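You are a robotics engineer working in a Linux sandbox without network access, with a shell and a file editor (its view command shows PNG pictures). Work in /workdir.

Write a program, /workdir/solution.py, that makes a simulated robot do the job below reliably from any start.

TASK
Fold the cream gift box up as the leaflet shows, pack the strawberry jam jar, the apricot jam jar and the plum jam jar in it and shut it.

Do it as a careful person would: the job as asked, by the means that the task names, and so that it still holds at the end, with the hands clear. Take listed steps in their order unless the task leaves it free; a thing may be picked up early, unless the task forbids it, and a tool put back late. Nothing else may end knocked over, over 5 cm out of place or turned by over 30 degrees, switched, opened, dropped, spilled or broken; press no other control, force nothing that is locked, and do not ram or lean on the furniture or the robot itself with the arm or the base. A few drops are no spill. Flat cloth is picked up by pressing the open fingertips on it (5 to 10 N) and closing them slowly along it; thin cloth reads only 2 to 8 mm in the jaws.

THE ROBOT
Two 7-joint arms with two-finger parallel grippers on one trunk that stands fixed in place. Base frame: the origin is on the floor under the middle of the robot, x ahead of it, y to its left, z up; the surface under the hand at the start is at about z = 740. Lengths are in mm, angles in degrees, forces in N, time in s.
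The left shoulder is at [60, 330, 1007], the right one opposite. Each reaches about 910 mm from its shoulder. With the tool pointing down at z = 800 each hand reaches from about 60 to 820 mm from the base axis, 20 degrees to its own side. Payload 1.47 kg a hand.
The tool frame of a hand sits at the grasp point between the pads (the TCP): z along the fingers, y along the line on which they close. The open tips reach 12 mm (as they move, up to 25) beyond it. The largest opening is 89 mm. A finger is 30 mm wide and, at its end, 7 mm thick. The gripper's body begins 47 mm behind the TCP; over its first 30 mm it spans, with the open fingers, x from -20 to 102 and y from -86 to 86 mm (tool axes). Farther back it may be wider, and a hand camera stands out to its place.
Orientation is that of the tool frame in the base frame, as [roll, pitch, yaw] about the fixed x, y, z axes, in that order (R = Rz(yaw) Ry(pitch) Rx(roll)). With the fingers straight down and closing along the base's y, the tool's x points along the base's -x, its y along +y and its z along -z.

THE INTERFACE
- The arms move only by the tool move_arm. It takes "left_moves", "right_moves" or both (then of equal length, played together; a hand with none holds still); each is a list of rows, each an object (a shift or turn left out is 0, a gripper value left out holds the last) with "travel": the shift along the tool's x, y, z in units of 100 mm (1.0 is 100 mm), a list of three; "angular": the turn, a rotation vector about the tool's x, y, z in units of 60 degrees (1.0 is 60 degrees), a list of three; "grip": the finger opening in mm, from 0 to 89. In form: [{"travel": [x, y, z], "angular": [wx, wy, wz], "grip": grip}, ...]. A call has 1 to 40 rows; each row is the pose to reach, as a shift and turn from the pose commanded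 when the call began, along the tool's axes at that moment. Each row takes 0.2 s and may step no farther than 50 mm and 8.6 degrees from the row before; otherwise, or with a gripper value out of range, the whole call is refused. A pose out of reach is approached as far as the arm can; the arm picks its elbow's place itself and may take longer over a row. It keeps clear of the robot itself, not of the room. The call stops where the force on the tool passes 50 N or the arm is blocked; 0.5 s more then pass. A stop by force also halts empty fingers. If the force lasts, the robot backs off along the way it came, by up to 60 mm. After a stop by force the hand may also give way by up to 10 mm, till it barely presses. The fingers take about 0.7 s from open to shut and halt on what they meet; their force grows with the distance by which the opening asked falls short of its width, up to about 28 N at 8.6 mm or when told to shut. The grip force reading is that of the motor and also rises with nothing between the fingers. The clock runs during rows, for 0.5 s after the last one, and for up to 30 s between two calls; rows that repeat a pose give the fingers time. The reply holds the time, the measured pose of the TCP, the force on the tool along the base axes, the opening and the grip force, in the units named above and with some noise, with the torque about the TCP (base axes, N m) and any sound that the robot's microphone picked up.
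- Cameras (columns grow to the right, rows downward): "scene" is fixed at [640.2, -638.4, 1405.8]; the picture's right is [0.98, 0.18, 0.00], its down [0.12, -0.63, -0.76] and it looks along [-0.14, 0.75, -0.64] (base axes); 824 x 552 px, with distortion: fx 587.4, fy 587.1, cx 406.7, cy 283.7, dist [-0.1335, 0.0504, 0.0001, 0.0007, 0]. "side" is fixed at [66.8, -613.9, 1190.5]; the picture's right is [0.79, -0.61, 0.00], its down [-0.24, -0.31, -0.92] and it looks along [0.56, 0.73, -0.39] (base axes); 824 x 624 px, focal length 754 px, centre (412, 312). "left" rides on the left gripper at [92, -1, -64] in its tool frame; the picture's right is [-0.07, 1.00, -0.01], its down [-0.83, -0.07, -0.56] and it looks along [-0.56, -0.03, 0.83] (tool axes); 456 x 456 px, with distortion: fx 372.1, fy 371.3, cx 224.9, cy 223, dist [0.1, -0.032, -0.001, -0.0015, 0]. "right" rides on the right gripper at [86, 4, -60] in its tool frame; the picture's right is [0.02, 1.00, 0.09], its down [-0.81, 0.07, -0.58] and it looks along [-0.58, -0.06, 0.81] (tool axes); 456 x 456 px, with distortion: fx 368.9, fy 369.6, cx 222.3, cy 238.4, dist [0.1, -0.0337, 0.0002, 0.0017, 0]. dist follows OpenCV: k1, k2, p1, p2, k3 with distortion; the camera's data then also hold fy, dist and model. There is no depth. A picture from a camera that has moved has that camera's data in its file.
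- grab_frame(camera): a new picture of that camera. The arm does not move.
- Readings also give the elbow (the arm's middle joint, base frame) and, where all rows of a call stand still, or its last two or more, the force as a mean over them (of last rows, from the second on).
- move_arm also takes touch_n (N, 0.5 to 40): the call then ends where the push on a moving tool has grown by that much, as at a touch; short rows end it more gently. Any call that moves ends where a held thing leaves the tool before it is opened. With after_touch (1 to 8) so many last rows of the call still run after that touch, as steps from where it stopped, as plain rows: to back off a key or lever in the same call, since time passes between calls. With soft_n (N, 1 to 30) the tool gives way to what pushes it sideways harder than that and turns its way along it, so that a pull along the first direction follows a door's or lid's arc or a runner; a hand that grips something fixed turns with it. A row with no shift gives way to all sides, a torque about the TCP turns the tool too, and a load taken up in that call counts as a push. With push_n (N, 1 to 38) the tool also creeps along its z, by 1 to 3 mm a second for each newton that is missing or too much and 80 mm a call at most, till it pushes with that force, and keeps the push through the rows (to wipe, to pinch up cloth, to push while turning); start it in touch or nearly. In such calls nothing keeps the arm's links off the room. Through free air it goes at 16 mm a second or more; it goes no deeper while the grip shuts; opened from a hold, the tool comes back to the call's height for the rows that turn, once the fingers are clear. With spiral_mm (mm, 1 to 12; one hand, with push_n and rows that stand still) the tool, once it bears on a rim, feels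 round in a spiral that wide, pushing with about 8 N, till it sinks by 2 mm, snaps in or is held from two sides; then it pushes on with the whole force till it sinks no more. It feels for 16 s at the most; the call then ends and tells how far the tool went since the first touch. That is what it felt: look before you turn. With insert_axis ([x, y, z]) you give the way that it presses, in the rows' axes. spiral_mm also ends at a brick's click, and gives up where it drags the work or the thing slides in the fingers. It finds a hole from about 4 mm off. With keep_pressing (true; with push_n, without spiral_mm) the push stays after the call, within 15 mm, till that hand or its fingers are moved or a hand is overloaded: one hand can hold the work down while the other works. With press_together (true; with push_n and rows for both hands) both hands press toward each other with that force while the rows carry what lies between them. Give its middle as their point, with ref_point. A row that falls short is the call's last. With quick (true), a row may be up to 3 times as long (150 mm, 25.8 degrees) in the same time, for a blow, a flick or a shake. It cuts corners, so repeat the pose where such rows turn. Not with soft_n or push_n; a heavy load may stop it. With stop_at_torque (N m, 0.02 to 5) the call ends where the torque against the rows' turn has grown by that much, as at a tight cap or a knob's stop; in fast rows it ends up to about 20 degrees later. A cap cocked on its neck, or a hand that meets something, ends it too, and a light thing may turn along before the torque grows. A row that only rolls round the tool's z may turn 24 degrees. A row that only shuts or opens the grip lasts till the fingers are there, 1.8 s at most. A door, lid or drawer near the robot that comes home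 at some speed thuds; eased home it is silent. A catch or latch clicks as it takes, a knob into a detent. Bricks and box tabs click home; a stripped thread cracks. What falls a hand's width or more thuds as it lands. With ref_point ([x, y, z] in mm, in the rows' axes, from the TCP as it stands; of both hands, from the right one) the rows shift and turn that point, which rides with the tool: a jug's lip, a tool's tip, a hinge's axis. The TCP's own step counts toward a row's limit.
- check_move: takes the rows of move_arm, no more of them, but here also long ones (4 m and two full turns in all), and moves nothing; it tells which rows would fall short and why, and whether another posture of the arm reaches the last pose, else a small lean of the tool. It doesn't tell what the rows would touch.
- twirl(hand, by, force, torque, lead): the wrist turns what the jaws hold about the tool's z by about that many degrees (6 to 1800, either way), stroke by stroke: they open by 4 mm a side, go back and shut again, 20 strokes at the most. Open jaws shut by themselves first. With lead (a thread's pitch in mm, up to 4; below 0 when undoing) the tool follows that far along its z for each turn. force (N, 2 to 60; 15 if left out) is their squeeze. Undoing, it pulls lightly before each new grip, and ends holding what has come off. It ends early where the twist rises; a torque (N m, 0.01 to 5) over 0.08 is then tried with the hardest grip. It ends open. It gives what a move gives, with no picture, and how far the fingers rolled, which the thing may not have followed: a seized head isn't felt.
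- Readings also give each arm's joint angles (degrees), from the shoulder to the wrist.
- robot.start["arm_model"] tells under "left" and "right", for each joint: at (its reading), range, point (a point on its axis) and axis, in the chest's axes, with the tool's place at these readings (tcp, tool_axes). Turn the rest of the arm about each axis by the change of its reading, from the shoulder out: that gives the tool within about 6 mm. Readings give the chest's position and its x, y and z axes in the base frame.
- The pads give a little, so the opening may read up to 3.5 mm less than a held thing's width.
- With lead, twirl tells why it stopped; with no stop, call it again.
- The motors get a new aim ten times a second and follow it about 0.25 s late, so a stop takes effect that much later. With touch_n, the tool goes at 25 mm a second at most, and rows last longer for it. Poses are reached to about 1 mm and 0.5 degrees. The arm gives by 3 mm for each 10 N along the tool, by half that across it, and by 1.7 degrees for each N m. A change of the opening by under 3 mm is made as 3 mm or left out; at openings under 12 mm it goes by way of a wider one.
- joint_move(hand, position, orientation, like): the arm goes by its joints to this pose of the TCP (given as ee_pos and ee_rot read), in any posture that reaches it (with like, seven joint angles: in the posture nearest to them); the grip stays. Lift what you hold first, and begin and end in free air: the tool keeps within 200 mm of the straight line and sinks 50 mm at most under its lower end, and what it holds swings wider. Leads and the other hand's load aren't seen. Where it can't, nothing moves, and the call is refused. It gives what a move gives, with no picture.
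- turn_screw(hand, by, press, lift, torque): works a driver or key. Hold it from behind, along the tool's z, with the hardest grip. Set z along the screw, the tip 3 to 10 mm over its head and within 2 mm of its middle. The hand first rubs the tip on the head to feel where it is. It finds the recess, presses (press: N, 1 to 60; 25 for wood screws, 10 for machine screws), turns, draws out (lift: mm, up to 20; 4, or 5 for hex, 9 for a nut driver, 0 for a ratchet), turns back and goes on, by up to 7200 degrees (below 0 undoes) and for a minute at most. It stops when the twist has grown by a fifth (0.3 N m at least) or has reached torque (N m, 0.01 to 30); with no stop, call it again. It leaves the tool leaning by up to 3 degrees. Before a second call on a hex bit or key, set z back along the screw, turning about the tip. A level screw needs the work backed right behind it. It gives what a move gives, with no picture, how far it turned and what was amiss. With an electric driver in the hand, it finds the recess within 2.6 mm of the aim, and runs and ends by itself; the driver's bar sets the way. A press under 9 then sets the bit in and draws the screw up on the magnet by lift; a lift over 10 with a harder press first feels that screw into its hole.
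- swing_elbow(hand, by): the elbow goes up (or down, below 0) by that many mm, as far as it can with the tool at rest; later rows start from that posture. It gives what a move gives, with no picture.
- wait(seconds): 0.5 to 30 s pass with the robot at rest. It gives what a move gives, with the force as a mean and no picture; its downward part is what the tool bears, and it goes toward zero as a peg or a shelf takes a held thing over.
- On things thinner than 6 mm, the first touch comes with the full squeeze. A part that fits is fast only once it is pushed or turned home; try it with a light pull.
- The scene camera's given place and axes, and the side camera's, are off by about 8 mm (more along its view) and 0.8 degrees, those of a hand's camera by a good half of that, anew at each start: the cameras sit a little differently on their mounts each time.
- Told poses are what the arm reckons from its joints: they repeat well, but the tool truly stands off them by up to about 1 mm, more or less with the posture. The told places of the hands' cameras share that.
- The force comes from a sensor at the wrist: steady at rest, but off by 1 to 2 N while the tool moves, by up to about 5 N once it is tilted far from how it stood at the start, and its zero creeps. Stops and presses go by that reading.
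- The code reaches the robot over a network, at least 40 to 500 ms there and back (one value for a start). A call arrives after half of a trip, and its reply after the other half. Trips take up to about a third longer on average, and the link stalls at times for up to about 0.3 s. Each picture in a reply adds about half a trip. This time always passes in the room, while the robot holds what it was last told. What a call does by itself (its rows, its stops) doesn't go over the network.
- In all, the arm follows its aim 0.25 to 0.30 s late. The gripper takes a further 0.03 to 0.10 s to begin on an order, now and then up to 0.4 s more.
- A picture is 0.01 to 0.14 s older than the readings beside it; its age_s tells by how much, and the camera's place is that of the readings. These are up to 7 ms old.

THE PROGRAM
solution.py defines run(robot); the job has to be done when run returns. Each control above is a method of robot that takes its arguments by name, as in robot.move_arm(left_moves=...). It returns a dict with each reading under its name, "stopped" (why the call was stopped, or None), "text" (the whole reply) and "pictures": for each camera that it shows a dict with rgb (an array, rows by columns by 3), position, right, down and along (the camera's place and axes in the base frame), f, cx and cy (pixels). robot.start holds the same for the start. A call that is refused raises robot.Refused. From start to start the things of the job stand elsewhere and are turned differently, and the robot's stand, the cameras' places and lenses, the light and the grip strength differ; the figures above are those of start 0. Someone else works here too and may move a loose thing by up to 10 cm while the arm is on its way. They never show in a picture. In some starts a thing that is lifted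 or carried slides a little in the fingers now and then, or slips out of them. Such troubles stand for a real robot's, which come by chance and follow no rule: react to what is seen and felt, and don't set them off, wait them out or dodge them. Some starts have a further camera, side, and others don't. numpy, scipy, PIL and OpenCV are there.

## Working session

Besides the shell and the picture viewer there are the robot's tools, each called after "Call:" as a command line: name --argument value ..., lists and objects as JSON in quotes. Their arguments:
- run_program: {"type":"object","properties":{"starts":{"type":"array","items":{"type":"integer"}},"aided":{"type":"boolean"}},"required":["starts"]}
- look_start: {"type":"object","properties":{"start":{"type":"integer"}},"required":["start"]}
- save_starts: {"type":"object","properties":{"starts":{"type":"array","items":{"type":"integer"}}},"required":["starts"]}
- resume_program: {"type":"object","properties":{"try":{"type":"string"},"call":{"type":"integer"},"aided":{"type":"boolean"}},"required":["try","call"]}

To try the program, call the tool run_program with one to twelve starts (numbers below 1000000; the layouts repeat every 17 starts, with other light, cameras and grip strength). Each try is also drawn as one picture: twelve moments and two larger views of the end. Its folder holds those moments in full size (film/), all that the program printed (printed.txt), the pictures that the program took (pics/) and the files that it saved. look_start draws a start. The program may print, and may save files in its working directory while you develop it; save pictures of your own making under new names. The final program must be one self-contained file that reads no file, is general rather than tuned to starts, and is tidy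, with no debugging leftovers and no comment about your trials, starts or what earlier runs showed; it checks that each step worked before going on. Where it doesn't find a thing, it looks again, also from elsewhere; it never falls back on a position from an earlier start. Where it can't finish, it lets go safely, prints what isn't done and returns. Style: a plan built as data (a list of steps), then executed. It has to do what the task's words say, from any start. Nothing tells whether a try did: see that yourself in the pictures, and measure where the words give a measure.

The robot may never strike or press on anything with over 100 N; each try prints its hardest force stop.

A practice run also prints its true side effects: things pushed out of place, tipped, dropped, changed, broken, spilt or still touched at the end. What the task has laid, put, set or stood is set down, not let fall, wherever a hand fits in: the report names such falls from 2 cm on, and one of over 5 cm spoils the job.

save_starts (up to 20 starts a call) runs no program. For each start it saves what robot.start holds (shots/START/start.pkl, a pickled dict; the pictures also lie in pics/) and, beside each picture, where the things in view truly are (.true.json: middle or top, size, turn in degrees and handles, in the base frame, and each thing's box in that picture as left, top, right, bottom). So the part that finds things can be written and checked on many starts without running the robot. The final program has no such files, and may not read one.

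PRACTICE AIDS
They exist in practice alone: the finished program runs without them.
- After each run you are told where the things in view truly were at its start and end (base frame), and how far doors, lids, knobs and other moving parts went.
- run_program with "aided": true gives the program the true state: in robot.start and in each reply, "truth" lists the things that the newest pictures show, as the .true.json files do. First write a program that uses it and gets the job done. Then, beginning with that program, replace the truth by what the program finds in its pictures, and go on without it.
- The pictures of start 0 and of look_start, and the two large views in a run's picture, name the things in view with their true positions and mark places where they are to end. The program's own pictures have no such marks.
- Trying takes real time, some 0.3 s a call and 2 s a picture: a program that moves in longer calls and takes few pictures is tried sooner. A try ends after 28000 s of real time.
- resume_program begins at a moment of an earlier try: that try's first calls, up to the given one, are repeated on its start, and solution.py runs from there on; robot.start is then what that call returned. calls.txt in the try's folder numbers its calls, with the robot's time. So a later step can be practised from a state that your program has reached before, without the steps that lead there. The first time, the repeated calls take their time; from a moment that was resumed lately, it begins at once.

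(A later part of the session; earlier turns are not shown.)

```bash
cd /workdir; ls; ls dev runs; wc -l dev/*.py; cat dev/lib0.py
```

```text
__pycache__
dev
pics
runs
shots
solution.py
start0
dev:
cam.py
dedupe.py
e1.py
e2.py
e3.py
e4.py
e5.py
lib0.py
log.sh
mk.sh
mont.py
prim.py
t1.py
v

runs:
003_start0
004_start0
005_start0
006_start0
007_start0
008_start0
009_start0
010_start0
011_start0
012_start0
013_start0
014_start0
015_start0
016_start0
017_start0
018_start0
019_start0
020_start0
021_start0
022_start0
023_start0
024_start0
025_start0
026_start0
027_start0
028_start0
029_start0
   22 dev/cam.py
    3 dev/dedupe.py
   18 dev/e1.py
   33 dev/e2.py
   13 dev/e3.py
   21 dev/e4.py
    9 dev/e5.py
  145 dev/lib0.py
   15 dev/mont.py
  140 dev/prim.py
   11 dev/t1.py
  430 total
import pickle, time
import numpy as np, cv2
from scipy.spatial.transform import Rotation as Rot
np.set_printoptions(precision=1, suppress=True, linewidth=200)
import builtins
_log=open('log.txt','w')
def print(*a): builtins.print(*a,file=_log,flush=True)
A = lambda *v: np.array(v, float)
def unit(v):
    v = np.asarray(v, float); return v / np.linalg.norm(v)
def rot(axis, deg): return Rot.from_rotvec(unit(axis) * np.radians(deg)).as_matrix()
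def frame(z, x):
    z = unit(z); x = np.asarray(x, float); x = unit(x - z * (x @ z))
    return np.column_stack([x, np.cross(z, x), z])
def ang(Ra, Rb): return np.degrees(Rot.from_matrix(Ra.T @ Rb).magnitude())
H = ('left', 'right')
class Bot:
    def __init__(s, robot):
        s.r = robot; s.last = robot.start; s.cmd = {}; s.grip = {}; s.T = {}; s.n = 0
        for h in H: s.sync(h); s.grip[h] = s.last[h + '_grip_width']
        s.note(robot.start)
    nn = 0
    def note(s, rep):
        s.nn += 1
        if 'left_ee_pos' in rep: open('states.txt','a').write(repr({k:v for k,v in rep.items() if k not in ('text','pictures','arm_model')})+'\n')
        for t in (rep.get('truth') or []) if not isinstance(rep.get('truth'), dict) else rep['truth']['things']:
            s.T[t['name'].replace('cream gift box ', '')] = dict(t, n=s.nn)
    def pose(s, h):
        return np.array(s.last[h + '_ee_pos'], float), Rot.from_euler('xyz', s.last[h + '_ee_rot'], degrees=True).as_matrix()
    def sync(s, h): s.cmd[h] = s.pose(h)
    def force(s, h): return np.array(s.last[h + '_force'])
    def go(s, left=None, right=None, step=40, turn=8, hold=0, **kw):
        """each a list of (p,R,grip); equal lengths"""
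        paths = {h: w for h, w in (('left', left), ('right', right)) if w}
        cur = {h: (*s.cmd[h], s.grip[h]) for h in paths}; rows = {h: [] for h in paths}
        for i in range(max(map(len, paths.values()))):
            tg = {}
            for h, w in paths.items():
                p, R, g = w[min(i, len(w) - 1)]
                tg[h] = (cur[h][0] if p is None else np.asarray(p, float), cur[h][1] if R is None else R, cur[h][2] if g is None else g)
            n = max(max(1, int(np.ceil(np.linalg.norm(tg[h][0] - cur[h][0]) / step)), int(np.ceil(ang(tg[h][1], cur[h][1]) / turn))) for h in paths)
            for h in paths:
                rv = Rot.from_matrix(cur[h][1].T @ tg[h][1]).as_rotvec()
                for k in range(1, n + 1):
                    t = k / n
                    rows[h].append((cur[h][0] * (1 - t) + tg[h][0] * t, cur[h][1] @ Rot.from_rotvec(rv * t).as_matrix(), cur[h][2] * (1 - t) + tg[h][2] * t))
            cur = tg
        for h in rows: rows[h] += [rows[h][-1]] * hold
        N = len(next(iter(rows.values())))
        nxt = 0
        while nxt < N:
            a = nxt; nxt += 40
            args = {}
            for h in rows:
                p0, R0 = s.cmd[h]
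                args[h + '_moves'] = [dict(travel=(R0.T @ (p - p0) / 100).tolist(), angular=(Rot.from_matrix(R0.T @ R).as_rotvec(degrees=True) / 60).tolist(), grip=float(np.clip(g, 0, 89))) for p, R, g in rows[h][a:a + 40]]
            s.last = s.r.move_arm(**args, **kw); s.n += 1; s.note(s.last)
            for h in rows:
                p, R, g = rows[h][min(a + 39, N - 1)]; s.cmd[h] = (p, R); s.grip[h] = g
            if s.last['stopped'] or 'push_n' in kw or 'soft_n' in kw:
                if s.last['stopped']: print('  STOP', s.last['stopped'][:70])
                for h in rows: s.sync(h)
                if s.last['stopped'] and 'held thing left' in s.last['stopped']:
                    import re
                    nxt = min(N-1, a + int(re.search(r'row (\d+)', s.last['stopped']).group(1)) - 1); continue
                if s.last['stopped']: return False
        return True
    def show(s, tag=''):
        print(f"[{s.n}] t={s.last['time']} {tag}", *[f"| {h[0]} p{s.pose(h)[0]} e{s.pose(h)[0]-s.cmd[h][0]} {ang(s.pose(h)[1], s.cmd[h][1]):.1f} F{s.force(h)} g{s.last[h+'_grip_width']}" for h in H])
    def jm(s, h, p, R, like=None):
        kw = {} if like is None else dict(like=list(map(float, like)))
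        s.last = s.r.joint_move(hand=h, position=list(map(float, p)), orientation=Rot.from_matrix(R).as_euler('xyz', degrees=True).tolist(), **kw); s.n += 1
        s.sync(h)
    def pic(s, cam):
        rep = s.r.grab_frame(camera=cam); s.n += 1; s.note(rep)
        return rep['pictures'][cam]
    def angles(s):
        return ' '.join(f"{''.join(w[0] for w in k.split())}={t['now']:.0f}" for k, t in sorted(s.T.items()) if 'now' in t and abs(t['now']) > .5 and t['n']==s.nn)+' @%d,%d,%d/%d/%d'%(*s.T['cream gift box']['centre'],s.T['cream gift box']['yaw'],s.T['cream gift box']['tilt'])
def dirn(az): return A(np.cos(np.radians(az)),np.sin(np.radians(az)),0)
def down(az): return frame([0,0,-1],dirn(az))
def lean(R, az, deg):
    """lean the hand's body toward azimuth az"""
    return rot(dirn(az+90),deg)@R
def tipz(g): return -30+np.sqrt(55**2-(g/2-9)**2)
class Box:
    def __init__(s,o,yaw): s.o=np.array(o,float); s.R=rot([0,0,1],yaw)
    def W(s,p,R,g=0,off=(0,0,0)):
        Rw=s.R@R
        return (s.o+s.R@np.array(p,float)-Rw@(A(*off)+A(0,0,tipz(g))),Rw,g)
    def tip(s,b,h,off=(0,0,0)):
        p,R=b.pose(h); return s.R.T@(p+R@(A(*off)+A(0,0,tipz(b.last[h+'_grip_width'])))-s.o)
    def F(s,b,h): return s.R.T@np.array(b.last.get(h+'_mean force',b.last[h+'_force']))
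def extra(b):
    for k,v in b.last.items():
        if not k.startswith(('left_','right_','chest','text','time','truth','pictures','stopped','arm_model')) and 'joints allow' not in k and v: print('   !!',k,v)
def st(b,B,tag=''):
    print(f"[{b.n}] {b.last['time']} {tag}",*[f"|{h[0]} {B.tip(b,h)} F{np.array2string(B.F(b,h),precision=2)}" for h in H],b.angles()); extra(b)
def wait(b,t): b.last=b.r.wait(seconds=t); b.n+=1; b.note(b.last)
sind=lambda a:np.sin(np.radians(a)); cosd=lambda a:np.cos(np.radians(a))
SH={'left':A(60,330,1007),'right':A(60,-330,1007)}
def press(b,h,n):
    p,R=b.cmd[h]; d=SH[h]-p; d[2]=0
    b.go(**{h:[(p+unit(d)*.15*n,None,None)]},step=.15*n/4+.01,hold=4,push_n=n,keep_pressing=True)
def _rod(a,t):
    K=np.array([[0,-a[2],a[1]],[a[2],0,-a[0]],[-a[1],a[0],0]]); return np.eye(3)+np.sin(t)*K+(1-np.cos(t))*K@K
class Kin:
    def __init__(s,start,h):
        m=start['arm_model'][h]; c=np.array(start['chest position'])
        s.at=np.array(m['at']); s.pt=np.array(m['point'])+c; s.ax=np.array([unit(a) for a in m['axis']])
        s.tcp=np.array(m['tcp'])+c; s.R0=Rot.from_euler('xyz',start[h+'_ee_rot'],degrees=True).as_matrix(); s.rng=np.array(m['range'])
    def fk(s,q):
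        R=np.eye(3); t=np.zeros(3); P=[]; X=[]
        for i in range(7):
            P.append(R@s.pt[i]+t); X.append(R@s.ax[i])
            Ri=_rod(s.ax[i],np.radians(q[i]-s.at[i])); t=t+R@(s.pt[i]-Ri@s.pt[i]); R=R@Ri
        return R@s.tcp+t,R@s.R0,np.array(P),np.array(X)
    def ik(s,p,R):
        w=p-247*R[:,2]-s.pt[0]; az=np.degrees(np.arctan2(w[1],w[0]))
        q=A(az*s.ax[0][2],10,0,100,0,70,0); J6=[0,1,3,4,5]
        for it in range(60):
            t,Rq,P,X=s.fk(q)
            e=np.r_[p-t,300*np.cross(Rq[:,2],R[:,2])]
            if np.linalg.norm(e)<.05: break
            J=np.vstack([np.cross(X,t-P).T,300*(X-np.outer(X@Rq[:,2],Rq[:,2])).T])[:,J6]
            d=np.degrees(np.linalg.solve(J.T@J+100*np.eye(5),J.T@e)); q[J6]+=d*min(1,20/np.abs(d).max())
        q[6]=np.degrees(np.arctan2(np.cross(Rq[:,0],R[:,0])@X[6],Rq[:,0]@R[:,0]))
        return q,np.linalg.norm(e)
def route(b,h,tg,n=None):
    """waypoints to tg which keep the wrist in range"""
    K=KIN[h]
    p0,R0=b.cmd[h]; p1,R1,g=tg
    ax=np.cross(R0[:,2],R1[:,2]); sw=Rot.from_rotvec(ax/(np.linalg.norm(ax)+1e-12)*np.arctan2(np.linalg.norm(ax),R0[:,2]@R1[:,2]))
    D=(sw.as_matrix()@R0).T@R1; spin=np.degrees(np.arctan2(D[1,0],D[0,0]))
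    q1,e=K.ik(p1,R1); sg=np.sign(K.ax[6]@K.R0[:,2]); want=(q1[6]-b.last[h+'_joint angles'][6])*sg
    spin+=360*np.round((want-spin)/360)
    if e>1 or abs(q1[6])>160: print('   ?? route',h,q1,e)
    return [(p0+(p1-p0)*t,Rot.from_rotvec(sw.as_rotvec()*t).as_matrix()@R0@rot([0,0,1],spin*t),b.grip[h]+(g-b.grip[h])*t) for t in np.arange(1,4)/3]
def fly(b,left=None,right=None,**kw):
    w={h:route(b,h,t[0])+list(t[1:]) for h,t in (('left',left),('right',right)) if t}
    ok=b.go(**w,**kw)
    for h in w:
        e=np.linalg.norm(b.pose(h)[0]-w[h][-1][0])
        if e>15 or not ok: print('FAILED',e,b.last['text'][-300:]); raise SystemExit
        if e>1.8: print('   resync',h,e); b.sync(h)
KIN={h:Kin({'arm_model': {'left': {'at': [21.19, -22.15, -12.26, 126.41, -4.76, 75.3, -168.95], 'range': [[-175.0, 175.0], [-116.0, 118.0], [-175.0, 175.0], [-3.0, 181.0], [-175.0, 175.0], [-95.0, 178.0], [-175.0, 175.0]], 'point': [[60.0, 330.0, 0.0], [60.0, 330.0, 0.0], [-43.0, 369.9, 271.4], [5.3, 363.1, 290.7], [351.0, 302.4, 278.7], [351.0, 302.4, 278.7], [425.7, 287.9, 181.7]], 'axis': [[0.0, 0.0, -1.0], [0.3614, 0.9324, 0.0], [0.3515, -0.1362, -0.9262], [0.1697, 0.9822, -0.0801], [-0.9496, 0.1847, 0.2533], [0.191, 0.9816, 0.0002], [-0.0005, -0.0001, 1.0]], 'slides': [False, False, False, False, False, False, False], 'tcp': [425.7, 287.9, 31.9], 'tool_axes': [[-1.0, -0.0006, -0.0005], [-0.0006, 1.0, 0.0001], [0.0005, 0.0001, -1.0]]}, 'right': {'at': [55.76, -9.97, -26.68, 119.45, -4.76, 69.55, -148.9], 'range': [[-175.0, 175.0], [-116.0, 118.0], [-175.0, 175.0], [-3.0, 181.0], [-175.0, 175.0], [-95.0, 178.0], [-175.0, 175.0]], 'point': [[60.0, -330.0, 0.0], [60.0, -330.0, 0.0], [31.4, -372.0, 288.6], [76.9, -347.0, 296.7], [378.2, -172.9, 249.4], [378.2, -172.9, 249.4], [443.2, -133.6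, 152.4]], 'axis': [[0.0, 0.0, 1.0], [-0.8267, 0.5627, 0.0], [-0.0975, -0.1432, 0.9849], [-0.4899, 0.8683, 0.0778], [0.8023, 0.4839, -0.3494], [-0.5164, 0.8563, 0.0001], [0.0, 0.0001, -1.0]], 'slides': [False, False, False, False, False, False, False], 'tcp': [443.2, -133.6, 2.6], 'tool_axes': [[-1.0, 0.0001, 0.0], [0.0001, 1.0, 0.0001], [0.0, 0.0001, -1.0]]}}, 'chest position': [0.1, -0.1, 1007.0], 'left_ee_rot': [-180.0, 0.0, -180.0], 'right_ee_rot': [180.0, 0.0, -180.0]},h) for h in H}
```

```bash
cd /workdir; cat dev/prim.py; echo ------; cat dev/e4.py; echo ------; cat dev/e5.py; cat dev/mk.sh dev/log.sh
```

```text
class Fail(Exception): pass
HAND={1:'right',-1:'left'}
MX=np.diag([-1.,1,1]); MY=np.diag([1.,-1,1])
MX=np.diag([-1.,1,1]); MY=np.diag([1.,-1,1])
class Side:
    """right-hand recipes, mirrored for the left hand"""
    def __init__(s,b,B,sg): s.b,s.B,s.sg,s.h=b,B,sg,HAND[sg]
    def W(s,p,R,g=0,off=(0,0,0)):
        if s.sg<0: p=MX@A(*p); R=MX@R@MY; off=MY@A(*off)
        return s.B.W(p,R,g,off)
    def tip(s,off=(0,0,0)):
        return s.B.tip(s.b,s.h,A(*off)*[1,s.sg,1])*[s.sg,1,1]
    def F(s): return s.B.F(s.b,s.h)*[s.sg,1,1]
    def go(s,w,tag=None,**kw):
        ok=s.b.go(**{s.h:[s.W(*x) for x in w]},**kw)
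        if tag is not None: st(s.b,s.B,tag)
        if not ok and 'touch_n' not in kw: print(s.b.last['text'][-300:]); raise SystemExit
        if any('out of reach' in k for k in s.b.last): print(s.b.last['text'][-300:]); raise SystemExit
        return ok
    def fly(s,*x): fly(s.b,**{s.h:[s.W(*x)]},step=70,turn=20,quick=True)
    def rel(s,d,g=None,**kw):
        p,R=s.b.cmd[s.h]; s.b.go(**{s.h:[(p+s.B.R@(A(*d)*[s.sg,1,1]),None,g)]},**kw)
    def hold(s,x,y,g=70,n=18,R=None,hi=60):
        R=down(0) if R is None else R
        if hi: s.fly((x,y,hi),R,g)
        s.go([((x,y,7),R,g)])
        s.go([((x,y,-3),R,g)],step=1.5,touch_n=2.5)
        press(s.b,s.h,n); st(s.b,s.B,'hold')
    def kink(s,edge,az,path,R,N=7,hi=40):
        """edge: xy of the edge, az: outward; path (in, up) of the edge"""
        o=dirn(az); e=A(*edge,0); P=lambda i,u:(e+o*(16-i)+A(0,0,u),R)
        if hi: s.fly(*P(-7,hi))
        s.go([P(-7,3.5)])
        s.go([P(-7,-4)],step=1.2,touch_n=2); z0=s.tip()[2]-.2; f0=s.F()
        pre=N/2.2
        for k in range(3):
            s.go([P(pre,z0)],step=3,hold=1,tag='pre'); f=(s.F()-f0)@o
            if abs(f-N)<1.8: break
            pre+=(N-f)/2.2
        i0=pre-N/2.2
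        s.go([P(i0+i,z0+u) for i,u in path(N/2.2)],step=7,hold=1,tag='kinked')
        i,u=path(N/2.2)[-1]
        s.go([P(-12,u)],step=12,tag='free')
def arc(L,top):
    return lambda pre:[(L+4-(L+4-pre)*cosd(a)+2.5*sind(a),(L+4-pre)*sind(a)+2.5*(cosd(a)-1)) for a in np.linspace(0,top,8)[1:]]
def sidepath(pre): return [(pre+.6,10),(pre+3,21),(pre+6.5,32),(pre+11.5,42),(pre+21,52)]
def truebox(b):
    t=b.T['cream gift box']; return Box((*t['centre'][:2],t['foot_top_z'][0]),t['yaw'])
def about(p,R,c,axis,a):
    Q=rot(axis,a); return A(*c)+Q@(A(*p)-A(*c)),Q@R
FR=down(-90)
def prof(a,L,d):
    """leading fingertip corner (out, up) for a flap of length L at angle a"""
    if a<=90: return L*cosd(a)+1.5*sind(a), max(5,1.5+L*sind(a)-d)
    return (L-d)*cosd(a)+1.5*sind(a), 1.5+(L-d)*sind(a)-1.5*cosd(a)
def reloc(b,B):
    t=b.T['cream gift box']; ys=[t['yaw']]
    for k,o in (('front wall',180),('back wall',0),('right outer wall',90),('left outer wall',-90),('lid',0)):
        if k in b.T and b.T[k]['n']==t['n']:
            a=b.T[k]['axis']; y=np.degrees(np.arctan2(a[1],a[0]))+o; ys.append(t['yaw']+(y-t['yaw']+180)%360-180)
    B.o[:2]=t['centre'][:2]; B.R=rot([0,0,1],np.mean(ys)); print('   reloc',B.o,np.array(ys))
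def raise_by_ear(S,y,top=70,e=55):
    R=rot([0,1,0],90-e)@lean(down(90*y),90*y,30)
    d=A(cosd(e),0,sind(e)); n=A(sind(e),0,-cosd(e))
    p=A(90,78*y,1.5)+d*24
    g=44; off=lambda g:(0,y*g/2,0)
    S.fly((150,78*y,45),R,g,off(g))
    S.go([((143,78*y,12),R,g,off(g)),((130,78*y,13),R,g,off(g)),(p+n*2,R,g,off(g))]+[(p+n*2,R,gg,off(gg)) for gg in (34,24,14,6)]+[(p,R,0)],step=12,hold=3,tag='pinch')
    Q=lambda a:about(p,R,(0,56.5*y,1.5),[y,0,0],a)
    S.go([Q(a) for a in range(5,top+1,5)],hold=1,tag='raise')
    p1,R1=Q(top/2)
    S.go([Q(a) for a in np.linspace(top,top/2,5)[1:]]+[(p1,R1,30)]*3+[(p1-R1[:,2]*50,R1,30)],tag='let go')
def unhold(S,up=25):
    p,R=S.b.cmd[S.h]
    S.b.go(**{S.h:[(p+A(0,0,up),R,None)]},step=20,hold=1); S.b.sync(S.h)
def chain(o,psi,r):
    t=o+psi/2; u=o+psi
    return A(93.3+58*cosd(o)+7*cosd(t)+r*cosd(u)+1.5*sind(u),1.5+58*sind(o)+7*sind(t)+r*sind(u)-1.5*cosd(u))
def fold_ear(S,y,th=82,s=14):
    R=lean(FR,0,42)
    def P(x,v,dt,up=0):
        t=th+dt; return ((x,y*(56.5+s*cosd(t)-v*sind(t)),max(11,-3+s*sind(t)+v*cosd(t))+up),R,0)
    S.fly(*P(175,-34,0,25))
    S.go([P(160,-34,0),P(134,-32,0),P(132,-10,4),P(124,10,6),P(113,24,3),P(97,34,0),P(80,44,-3),P(64,36,-5),P(58,23,-7)],step=14,hold=1,tag='ear top')
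    S.go([P(64,40,0),P(85,46,0),P(120,40,0),P(170,30,0,25)],step=25,tag='ear rel')
def lift_side(S):
    g=24; o=(0,-g/2,0); Y=-2
    P=lambda x,z:((x,Y,z),lean(FR,0,40),g,o)
    S.fly(*P(226,40))
    AR=lambda a,r=104:P(93.3+r*cosd(a),1.5+r*sind(a))
    S.go([P(224,6.5),P(212,6.5),P(200,7)]+[AR(a) for a in range(10,101,10)],step=20,tag='lifted')
    S.go([AR(a) for a in (85,70,55)]+[AR(50,150)],step=30,tag='back')
def crush(S,w,n=33):
    S.go(w,step=4,tag='pre crush')
    p,R=S.b.cmd[S.h]; d=SH[S.h]-p; d[2]=0
    S.b.go(**{S.h:[(p+unit(d)*3,None,None)]},step=.8,hold=5,push_n=n); st(S.b,S.B,'crush')
def pull_lid(S):
    o=(16,0,0)
    P=lambda a:((0,56.5+prof(a,218,25)[0],prof(a,218,25)[1]),lean(FR,-90,np.interp(a,[30,70,90,110],[15,0,0,-15])),50,o)
    Q=lambda a,r=53:((0,56.5+r*cosd(a)+1.5*sind(a),1.5+r*sind(a)-1.5*cosd(a)),lean(FR,90,np.interp(a,[122,137],[25,18])),50,o)
    S.fly((0,255,165),lean(FR,-90,20),50,o)
    S.go([((0,268,85),lean(FR,-90,15),50,o)]+[P(a) for a in range(30,111,10)],step=40,tag=110)
    S.go([Q(118,130),Q(120,80),Q(122),Q(130)],step=20)
    crush(S,[Q(138),Q(147)])
    S.go([Q(135),Q(125,55),Q(115,130),P(100),P(85),((0,72,235),FR,50,o)],hold=2,tag='rel')
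def push_front(S,x=-50):
    o=(-16,0,0)
    d=lambda a:np.interp(a,[50,90,130],[22,10,4]); P=lambda a:((x,-56.5-prof(a,58,d(a))[0],prof(a,58,d(a))[1]),FR,0,o)
    S.fly((x,-120,90),FR,0,o)
    S.go([((x,-112,16),FR,0,o)]+[P(a) for a in range(40,131,10)],step=15,tag=130)
    crush(S,[((x,2,42),FR,0,o),((x,12,33),FR,0,o)])
    S.go([((x,2,42),FR,0,o)]+[P(a) for a in range(130,69,-15)]+[((x,-80,75),FR,0,o)],hold=2,tag='rel')
def press_ears(S):
    R=down(0); P=lambda y,z:((91,0,z),R,2*y-10)
    S.fly(*P(42,90))
    S.go([P(42,62)])
    S.go([P(41,57),P(33,54),P(26,50),P(24,48.5)],step=2,hold=1,tag='ears down')
    S.go([P(26,56),P(26,90)],step=15,hold=2,tag='ears free')
def roll(S):
    g=56; Y=-4
    P=lambda x,z,g=g:((x,Y,z),down(np.interp(x,[90,200],[-90,-115])),g,(0,g/2+5,0))
    AR=lambda a,r=102:P(93.3+r*cosd(a),1.5+r*sind(a),np.interp(a,[45,85],[16,g]))
    S.fly(*P(205,120,16))
    S.go([P(205,68,16)]+[AR(a) for a in range(42,93,10)]+[P(*chain(87,30,45))],step=20,tag='up')
    S.go([P(*chain(85,a,45)) for a in (45,60,75,90)],step=7,tag='over')
    I=lambda xi,z,xo:(((xi+xo)/2,Y,z),FR,xo-xi)
    D=lambda a,xo:I(*chain(87,a,40),xo)
    for w,t in (([D(100,104),D(110,102),D(120,99)],120),([D(130,97),D(140,96)],140),([D(150,96),D(160,96)],160),([D(170,95.5),D(175,95)],175)):
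        if not S.go(w,step=3,hold=1,tag=f'in {t}',touch_n=15): raise SystemExit
    S.go([((89.8,Y,19),FR,0)],step=2,hold=4,tag='squeeze'); print(S.b.last[S.h+'_grip_width'],S.b.last[S.h+'_grasp_force'])
    S.go([((89.8,Y,22),FR,40)]*4+[((89.8,Y,90),FR,40)],hold=1,tag='done')
def side(S,O):
    b,B=S.b,S.B
    reloc(b,B); O.hold(62,-8,50,n=20,hi=90)
    reloc(b,B); fold_ear(S,-1); fold_ear(S,1)
    S.rel((40,0,40)); reloc(b,B)
    S.kink((212,0),0,sidepath,down(0))
    reloc(b,B); press_ears(S); S.rel((140,0,0))
    reloc(b,B); lift_side(S); reloc(b,B); roll(S)
    unhold(O,90); O.rel((120,0,20))
------
def run(robot):
    b = Bot(robot); B=Box((449,-71.3,740),-92.3); R=Side(b,B,1); L=Side(b,B,-1)
    R.fly((200,0,200),down(90),0)
    L.fly((150,0,200),down(0),70)
    L.hold(50,0,60,n=20)
    for y in (1,-1):
        reloc(b,B); R.kink((140,78*y),0,arc(50,45),down(0))
        R.rel((0,0,20))
        reloc(b,B); raise_by_ear(R,y,85 if y<0 else 65)
        R.rel((50,0,20))
    unhold(L,50); L.hold(194,0,85,n=28,hi=50)
    R.rel((20,0,130)); reloc(b,B)
    pull_lid(R)
    R.fly((0,-60,235),FR,0); reloc(b,B)
    push_front(R)
    R.fly((150,-60,100),FR,0)
    unhold(L,70); reloc(b,B); L.hold(64,0,60,n=20,hi=70)
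    reloc(b,B); fold_ear(R,-1); fold_ear(R,1)
    R.rel((40,0,40)); reloc(b,B)
    R.kink((212,0),0,sidepath,down(180))
    reloc(b,B); roll(R)
------
def run(robot):
    b = Bot(robot); B=Box((449,-71.3,740),-92.3); R=Side(b,B,1); L=Side(b,B,-1)
    R.rel((20,0,130)); reloc(b,B)
    pull_lid(R)
    R.fly((0,-60,235),FR,0); reloc(b,B)
    push_front(R)
    R.fly((150,-90,100),FR,0)
    unhold(L,90)
    side(R,L); side(L,R)
cd /workdir; cat dev/lib0.py dev/prim.py dev/$1.py > solution.py; python3 -m py_compile solution.py
cd /workdir; d=$(ls -d runs/* | tail -${1:-1} | head -1); echo $d; date; cat $(find $d -name log.txt) | grep -v "changed by as\|reloc\|held thing" | sed -E 's/ [a-z]+=-?1\b//g; s/ +/ /g' | cut -c1-220; tail -5 $d/printed.txt; tail -1 $d/calls.txt
```

```bash
cd /workdir; dev/log.sh | head -150; ls runs/029_start0 runs/029_start0/film; cat dev/mont.py dev/cam.py
```

```text
runs/029_start0
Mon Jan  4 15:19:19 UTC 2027
[3] 90.9 110 |l [-194.6 1.3 2.6] F[-2.4 -5.1 29. ] |r [ 0.1 8.2 179.1] F[-0.03 0.8 1.7 ] bw=101 fw=42 l=12 tf=3 @447,-72,743/-93/1
[5] 96.6 pre crush |l [-194.5 1.3 2.7] F[-2.6 -5.3 29.3] |r [ 0.3 32.6 29.4] F[0.41 5.02 6.2 ] bw=140 fw=42 lbe=-7 l=2 rbe=-7 @447,-72,742/-93/0
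[6] 99.8 crush |l [-194.6 1.2 2.6] F[-2.45 -4.77 28.47] |r [ 0.4 26.9 21.2] F[ 2.52 2.12 31.3 ] bw=151 fw=42 lbe=-32 l=2 rbe=-33 @447,-72,742/-93/0
[8] 104.7 rel |l [-194.5 1.2 2.7] F[-2.41 -4.89 28.29] |r [ 0.2 87.6 235.1] F[ 0.4 -0.31 0.31] bw=84 fw=42 lbe=-15 l=2 @447,-72,742/-93/0
[11] 113.3 130 |l [-193.5 2.4 2.3] F[-1.44 -3.28 27.3 ] |r [-49.4 -40.1 43.6] F[ 0.22 -4.29 0.3 ] bw=83 fw=121 lbe=-15 l=2 rfe=14 @459,-73,746/-90/2
[12] 116.9 pre crush |l [-194.8 5.7 1.5] F[-1.32 0.33 27. ] |r [-50.2 -5.2 36.7] F[ 2.99 -7.76 7.9 ] bw=83 fw=143 lbe=-15 lfe=-12 l=2 rfe=-13 @473,-73,742/-87/0
[13] 119.6 crush |l [-194.8 5.6 1.5] F[-1.41 0.53 26.72] |r [-50.9 0.3 27.5] F[ 6.86 -6.54 28.88] bw=83 fw=154 lbe=-15 lfe=-39 l=2 rfe=-41 @473,-73,742/-87/0
[14] 122.3 rel |l [-194.8 5.8 1.5] F[-1.36 0.17 27.26] |r [ -47.7 -101.4 60.1] F[ 0.5 -0.37 0.58] bw=83 fw=86 lbe=-15 lfe=-20 l=2 rfe=-12 @473,-73,742/-87/0
 resync right 12.353995546705015
[20] 135.3 hold |l [-62. -6.9 2.8] F[-3.25 -2. 19.8 ] |r [ 138.6 -134.2 88.1] F[ 0.15 -0.27 0.28] bw=81 fw=81 lbe=-15 lfe=-20 l=2 rfe=-12 @471,-72,742/-87/0
[22] 145.4 ear top |l [-61.9 -6.9 2.8] F[-3.13 -2.12 20. ] |r [ 59.1 -38. 16.3] F[ 0.66 1.06 -0.2 ] bw=81 fw=77 lbe=-15 lfe=-20 rbe=-5 rfe=171 @471,-72,742/-87/0
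[23] 147.7 ear rel |l [-61.9 -6.9 2.8] F[-3.23 -2.11 20. ] |r [171.4 -29.6 40.5] F[ 0.19 -0.21 0.2 ] bw=81 fw=77 lbe=-15 lfe=-20 rbe=-5 rfe=89 @471,-72,742/-87/0
 resync right 1.9580167021613917
[25] 154.8 ear top |l [-62.6 -6. 2.6] F[-4.3 -1.55 19.9 ] |r [62.3 40. 19.5] F[7.33 0.37 2.9 ] bw=76 fw=77 lbe=-15 lfe=-20 rbe=152 rfe=89 rlw=2 @476,-69,742/-83/0
[26] 157.8 ear rel |l [-62.6 -5.9 2.6] F[-3.89 -1.47 19.7 ] |r [169. 28.4 40.4] F[0.31 0.18 0.2 ] bw=78 fw=76 lbe=-15 lfe=-20 rbe=78 rfe=70 @476,-69,742/-84/0
[31] 166.9 pre |l [-60.3 -8.1 2.6] F[-4.05 -1.16 19.7 ] |r [229.6 0.3 0.5] F[ 6.32 -0.19 0.5 ] bw=78 fw=76 lbe=-15 lfe=-20 @476,-70,742/-84/0
[32] 169.9 kinked |l [-60.3 -8.1 2.6] F[-4.04 -1.06 19.6 ] |r [206.1 -0.1 52.2] F[ 3.59 -1.2 1.7 ] bw=78 fw=76 lbe=-15 lfe=-20 rbe=78 rfe=70 riw=15 row=4 rwt=35 @476,-70,742/-84/0
[33] 171.6 free |l [-60.3 -8.1 2.6] F[-3.92 -0.88 19.5 ] |r [240.4 -0.1 51.8] F[ 0.07 -0.31 0.4 ] bw=78 fw=76 lbe=-15 lfe=-20 l=2 rwt=13 @476,-70,742/-84/0
[36] 178.3 ears down |l [-61.2 -8.2 2.8] F[-4.1 -1.56 20. ] |r [90.3 3.1 53.4] F[-0.08 -0.7 9.3 ] bw=84 fw=78 lbe=-15 lfe=-20 rbe=80 rfe=71 rwt=13 @476,-70,742/-84/0
[37] 180.3 ears free |l [-61.2 -8. 2.6] F[-3.8 -1.12 19.47] |r [90.9 -0.3 89.4] F[ 0.28 -0.32 0.37] bw=83 fw=75 lbe=-15 lfe=-20 rbe=78 rfe=70 @476,-70,742/-84/0
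[40] 188.5 lifted |l [-61.2 -8. 2.6] F[-3.63 -1.01 19.3 ] |r [ 66. -3.3 111.2] F[1.24 0.27 1.1 ] bw=79 fw=75 lbe=-15 lfe=-20 rfe=88 riw=7 row=86 rwt=26 @476,-70,742/-84/0
[41] 191.2 back |l [-61.2 -8. 2.6] F[-3.74 -1.1 19.6 ] |r [180.5 -2.1 123.6] F[0.51 0.04 0.1 ] bw=79 fw=75 lbe=-15 lfe=-20 rwt=15 @476,-70,742/-84/0
[43] 200.0 up |l [-61.1 -8. 2.6] F[-3.53 -1.02 19.4 ] |r [108.9 -4.3 106.3] F[0.61 0.03 0.4 ] bw=77 fw=75 lbe=-15 lfe=-20 rfe=90 riw=6 row=90 rwt=23 @476,-70,742/-84/0
[44] 202.5 over |l [-61.1 -8. 2.6] F[-3.53 -1.02 19.4 ] |r [82.5 -4.9 70.3] F[0.66 0.53 2.8 ] bw=77 fw=76 lbe=-15 lfe=-20 rbe=97 rfe=99 riw=18 row=91 rwt=62 @476,-70,742/-84/0
[45] 205.6 in 120 |l [-61. -8. 2.6] F[-3.32 -0.94 19.3 ] |r [77.4 -4.4 46.8] F[-0.13 -0.29 3.9 ] bw=78 fw=76 lbe=-15 lfe=-20 rbe=99 rfe=100 riw=62 row=92 rwt=56 @476,-70,742/-84/0
[46] 207.6 in 140 |l [-61. -8. 2.6] F[-3.43 -1.03 19.4 ] |r [78. -3.6 35.7] F[-1.13 -0.18 4.3 ] bw=78 fw=76 lbe=-15 lfe=-20 rbe=96 rfe=96 riw=88 row=92 rwt=49 @476,-70,742/-84/0
[47] 209.5 in 160 |l [-61. -8.1 2.6] F[-3.19 -0.66 18.9 ] |r [82.2 -3.6 31.1] F[-1.43 -4.77 14.8 ] bw=78 fw=76 lbe=-15 lfe=-20 rbe=89 rfe=89 riw=104 row=89 rwt=46 @476,-70,742/-84/0
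[48] 211.1 in 175 |l [-61. -8.2 2.7] F[-2.98 -0.58 18.7 ] |r [84. -3.4 29.2] F[-5.09 -6.99 18. ] bw=78 fw=77 lbe=-15 lfe=-20 rbe=89 rfe=89 riw=112 row=89 rwt=44 @477,-70,742/-84/0
[49] 213.2 squeeze |l [-61. -8. 2.6] F[-2.81 -0.34 18.59] |r [85.1 -3.3 27.6] F[-4.56 -8.03 20.78] bw=79 fw=78 lbe=-15 lfe=-20 rbe=89 rfe=89 riw=114 row=90 rwt=47 @477,-70,742/-84/0
20.0 23.0
[50] 215.4 done |l [-60.8 -7.9 2.7] F[-2.77 -0.5 19.2 ] |r [90.8 -5. 89. ] F[ 0.07 -0.31 0.1 ] bw=79 fw=78 lbe=-15 lfe=-20 rbe=78 rfe=87 riw=64 row=52 rwt=32 @476,-70,742/-84/0
 resync right 2.199733215864167
[57] 229.7 hold |l [-181.2 -9. 112.8] F[ 0.17 -0.01 0.3 ] |r [61.9 -7. 2.9] F[ 2.64 -3.53 19.64] bw=77 fw=78 rbe=78 rfe=87 riw=77 row=45 rwt=37 @475,-71,742/-84/0
[59] 236.6 ear top |l [-58.5 -37.5 17.2] F[0.21 2.79 1.7 ] |r [64.2 -3.8 2.3] F[ 7.04 -1.88 21.1 ] bw=77 fw=64 lbe=-15 lfe=172 rbe=78 rfe=87 riw=78 row=45 rwt=37 @480,-76,742/-84/0
[60] 238.9 ear rel |l [-171. -29.7 40.3] F[ 1.9 -0.11 1.6 ] |r [64.2 -3.7 2.3] F[ 7.07 -1.58 20.6 ] bw=77 fw=68 lfe=90 rbe=78 rfe=87 riw=78 row=45 rwt=37 @480,-76,742/-84/0
[62] 245.2 ear top |l [-58. 37.2 16.5] F[ 1.6 -0.98 1.6 ] |r [64.2 -3.5 2.3] F[ 6.44 -1.81 20.8 ] bw=73 fw=68 lbe=152 lfe=90 rbe=78 rfe=87 riw=78 row=44 rwt=38 @482,-76,742/-85/0
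[63] 247.4 ear rel |l [-170.4 27.9 40.6] F[ 2. -0.12 1.4 ] |r [64.1 -3.5 2.2] F[ 6.85 -1.76 21. ] bw=73 fw=68 lbe=79 rbe=78 rfe=87 riw=78 row=45 rwt=38 @482,-76,742/-85/0
[68] 255.6 pre |l [-228.9 0.1 0.2] F[-6.22 1.16 2.1 ] |r [58.5 -8.7 2.3] F[ 6.21 -1.26 19.2 ] bw=73 fw=68 rbe=78 rfe=87 riw=78 row=45 rwt=38 @482,-76,742/-85/0
[69] 258.7 kinked |l [-205.9 -0.3 52.3] F[-3.53 -0.19 1.9 ] |r [58.5 -8.7 2.3] F[ 6.22 -1.16 19.2 ] bw=73 fw=68 lbe=79 liw=16 low=2 lwt=36 rbe=78 rfe=87 riw=78 row=45 rwt=38 @481,-76,742/-85/0
[70] 260.4 free |l [-239.8 -0.8 52. ] F[0.41 0.06 0. ] |r [58.4 -8.7 2.3] F[ 6.42 -1.18 19.1 ] bw=73 fw=68 lwt=12 rbe=78 rfe=87 riw=78 row=45 rwt=38 @481,-76,742/-85/0
[73] 266.3 ears down |l [-88.9 1.2 53.5] F[ 0.59 -0.15 7.9 ] |r [57.8 -5.7 3. ] F[ 4.46 2.71 20.2 ] bw=81 fw=83 lbe=78 lfe=92 rbe=78 rfe=87 riw=77 row=44 rwt=38 @481,-76,742/-85/0
[74] 268.4 ears free |l [-90.5 -0.4 90.3] F[ 0.11 -0.23 0.24] |r [57.9 -6.8 2.7] F[ 4.74 0.19 19.96] bw=80 fw=79 lbe=76 lfe=89 rbe=78 rfe=87 riw=77 row=44 rwt=38 @481,-76,742/-85/0
[77] 275.7 lifted |l [-65.6 -2.6 111.6] F[1.1 0. 2. ] |r [57.7 -6.9 2.7] F[ 4.46 0.5 19.2 ] bw=77 fw=79 liw=9 low=85 lwt=26 rbe=78 rfe=87 riw=77 row=44 rwt=38 @481,-76,742/-85/0
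[78] 277.7 back |l [-180.9 -2.5 123.9] F[ 2.1 -0.09 1.3 ] |r [57.7 -6.9 2.7] F[ 4.83 0.07 20. ] bw=77 fw=79 liw=3 lwt=15 rbe=78 rfe=87 riw=77 row=44 rwt=38 @481,-76,742/-85/0
[80] 285.4 up |l [-108.7 -4. 107.5] F[-0.69 0.16 0.1 ] |r [57.6 -6.9 2.7] F[ 4.25 0.32 19.4 ] bw=76 fw=79 liw=7 low=90 lwt=22 rbe=78 rfe=87 riw=77 row=45 rwt=38 @481,-76,742/-85/0
[81] 287.9 over |l [-82. -4.5 70.7] F[0.02 0.2 2.5 ] |r [57.6 -6.9 2.7] F[ 4.35 0.31 19.1 ] fw=79 lbe=96 lfe=94 liw=18 low=90 lwt=62 rbe=78 rfe=87 riw=77 row=45 rwt=38 @481,-76,742/-85/0
[82] 290.9 in 120 |l [-76.1 -4.3 47.6] F[-0.19 0.12 3.6 ] |r [57.5 -6.8 2.7] F[ 4.34 0.21 19.5 ] fw=79 lbe=98 lfe=96 liw=52 low=91 lwt=63 rbe=78 rfe=87 riw=77 row=45 rwt=38 @481,-76,742/-85/0
[83] 293.0 in 140 |l [-77.3 -4.2 36.1] F[0.82 0.23 3.7 ] |r [57.5 -6.8 2.7] F[ 4.26 0.52 19.9 ] fw=79 lbe=96 lfe=96 liw=78 low=91 lwt=58 rbe=78 rfe=87 riw=77 row=45 rwt=38 @481,-76,742/-85/0
[84] 294.8 in 160 |l [-82.7 -4.1 30.6] F[-1.1 -2.21 10.2 ] |r [57.5 -6.8 2.7] F[ 4.22 0.02 19.4 ] fw=79 lbe=91 lfe=91 liw=100 low=90 lwt=53 rbe=78 rfe=87 riw=77 row=45 rwt=38 @481,-76,742/-85/0
[85] 297.0 in 175 |l [-85.8 -3.9 27.3] F[ 0.35 -2.84 12. ] |r [57.5 -6.7 2.7] F[ 4.16 0.53 19.3 ] fw=79 lbe=89 lfe=89 liw=111 low=89 lwt=52 rbe=78 rfe=87 riw=77 row=45 rwt=38 @481,-76,742/-85/0
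[86] 299.1 squeeze |l [-88.6 -3.8 25.5] F[-1.12 -3.67 13.61] |r [57.5 -6.6 2.8] F[ 4.14 1.05 19.26] fw=80 lbe=90 lfe=90 liw=120 low=90 lwt=53 rbe=78 rfe=87 riw=77 row=45 rwt=38 @481,-76,742/-85/0
12.7 17.8
[87] 301.3 done |l [-89.8 -4.3 90.1] F[-0.1 0.01 0.1 ] |r [57.4 -6.8 2.7] F[ 4.23 0.12 19.8 ] bw=80 fw=79 lfe=87 liw=65 lwt=34 rbe=78 rfe=87 riw=77 row=45 rwt=38 @481,-76,742/-85/0
126 305.8 s move_arm
runs/029_start0:
calls.txt
film
film.png
log.txt
printed.txt
solution.py
states.txt

runs/029_start0/film:
00_76s.png
01_94s.png
02_107s.png
03_120s.png
04_135s.png
05_155s.png
06_174s.png
07_196s.png
08_220s.png
09_245s.png
10_276s.png
11_306s.png
import sys, cv2, numpy as np
# mont.py out cols scale files...
out, cols, sc = sys.argv[1], int(sys.argv[2]), float(sys.argv[3])
ims=[]
for f in sys.argv[4:]:
    crop=None
    if ':' in f: f,c=f.split(':'); crop=list(map(int,c.split(',')))
    im=cv2.imread(f)
    if crop: im=im[crop[1]:crop[3],crop[0]:crop[2]]
    im=cv2.resize(im,None,fx=sc,fy=sc,interpolation=cv2.INTER_CUBIC if sc>1 else cv2.INTER_AREA)
    cv2.putText(im,f.split('/')[-1][:-4],(3,14),0,.5,(0,255,255),1); ims.append(im)
h=max(i.shape[0] for i in ims); w=max(i.shape[1] for i in ims)
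rows=-(-len(ims)//cols); M=np.zeros((rows*h,cols*w,3),np.uint8)
for k,i in enumerate(ims): M[k//cols*h:k//cols*h+i.shape[0],k%cols*w:k%cols*w+i.shape[1]]=i
cv2.imwrite('/workdir/dev/v/'+out+'.png',M)
import json, cv2, numpy as np
def load(f):
    d=json.load(open(f[:-4]+'.json')); d={k:(np.array(v,float) if isinstance(v,list) else v) for k,v in d.items()}
    d['rgb']=cv2.imread(f)[:,:,::-1].copy(); return d
def project(c,P):
    d=np.asarray(P,float)-c['position']; z=d@c['along']; x=d@c['right']/z; y=d@c['down']/z
    k1,k2,p1,p2,k3=c.get('dist',np.zeros(5)); r=x*x+y*y; k=1+r*(k1+r*(k2+r*k3))
    return np.stack([c['f']*(x*k+2*p1*x*y+p2*(r+2*x*x))+c['cx'], c.get('fy',c['f'])*(y*k+p1*(r+2*y*y)+2*p2*x*y)+c['cy']],-1)
def rect(c,o,u,v,ur,vr,s,grid=10):
    U,V=np.meshgrid(np.arange(ur[0],ur[1],1/s),np.arange(vr[1],vr[0],-1/s))
    px=project(c,o+U[...,None]*u+V[...,None]*v).astype(np.float32)
    im=cv2.remap(c['rgb'][:,:,::-1].copy(),px[...,0],px[...,1],cv2.INTER_CUBIC)
    if grid:
        ov=im.copy()
        for a in range(int(np.ceil(ur[0]/grid))*grid,ur[1],grid):
            x=int((a-ur[0])*s); cv2.line(ov,(x,0),(x,9999),(255,0,0) if a%50 else (0,0,255),1)
        for a in range(int(np.ceil(vr[0]/grid))*grid,vr[1],grid):
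            y=int((vr[1]-a)*s); cv2.line(ov,(0,y),(9999,y),(255,0,0) if a%50 else (0,0,255),1)
        im=cv2.addWeighted(im,.7,ov,.3,0)
        for a in range(int(np.ceil(ur[0]/grid))*grid,ur[1],grid): cv2.putText(im,str(a),(int((a-ur[0])*s)-8,12),0,.4,(255,255,255),1)
        for a in range(int(np.ceil(vr[0]/grid))*grid,vr[1],grid): cv2.putText(im,str(a),(0,int((vr[1]-a)*s)+4),0,.4,(255,255,255),1)
    return im
```

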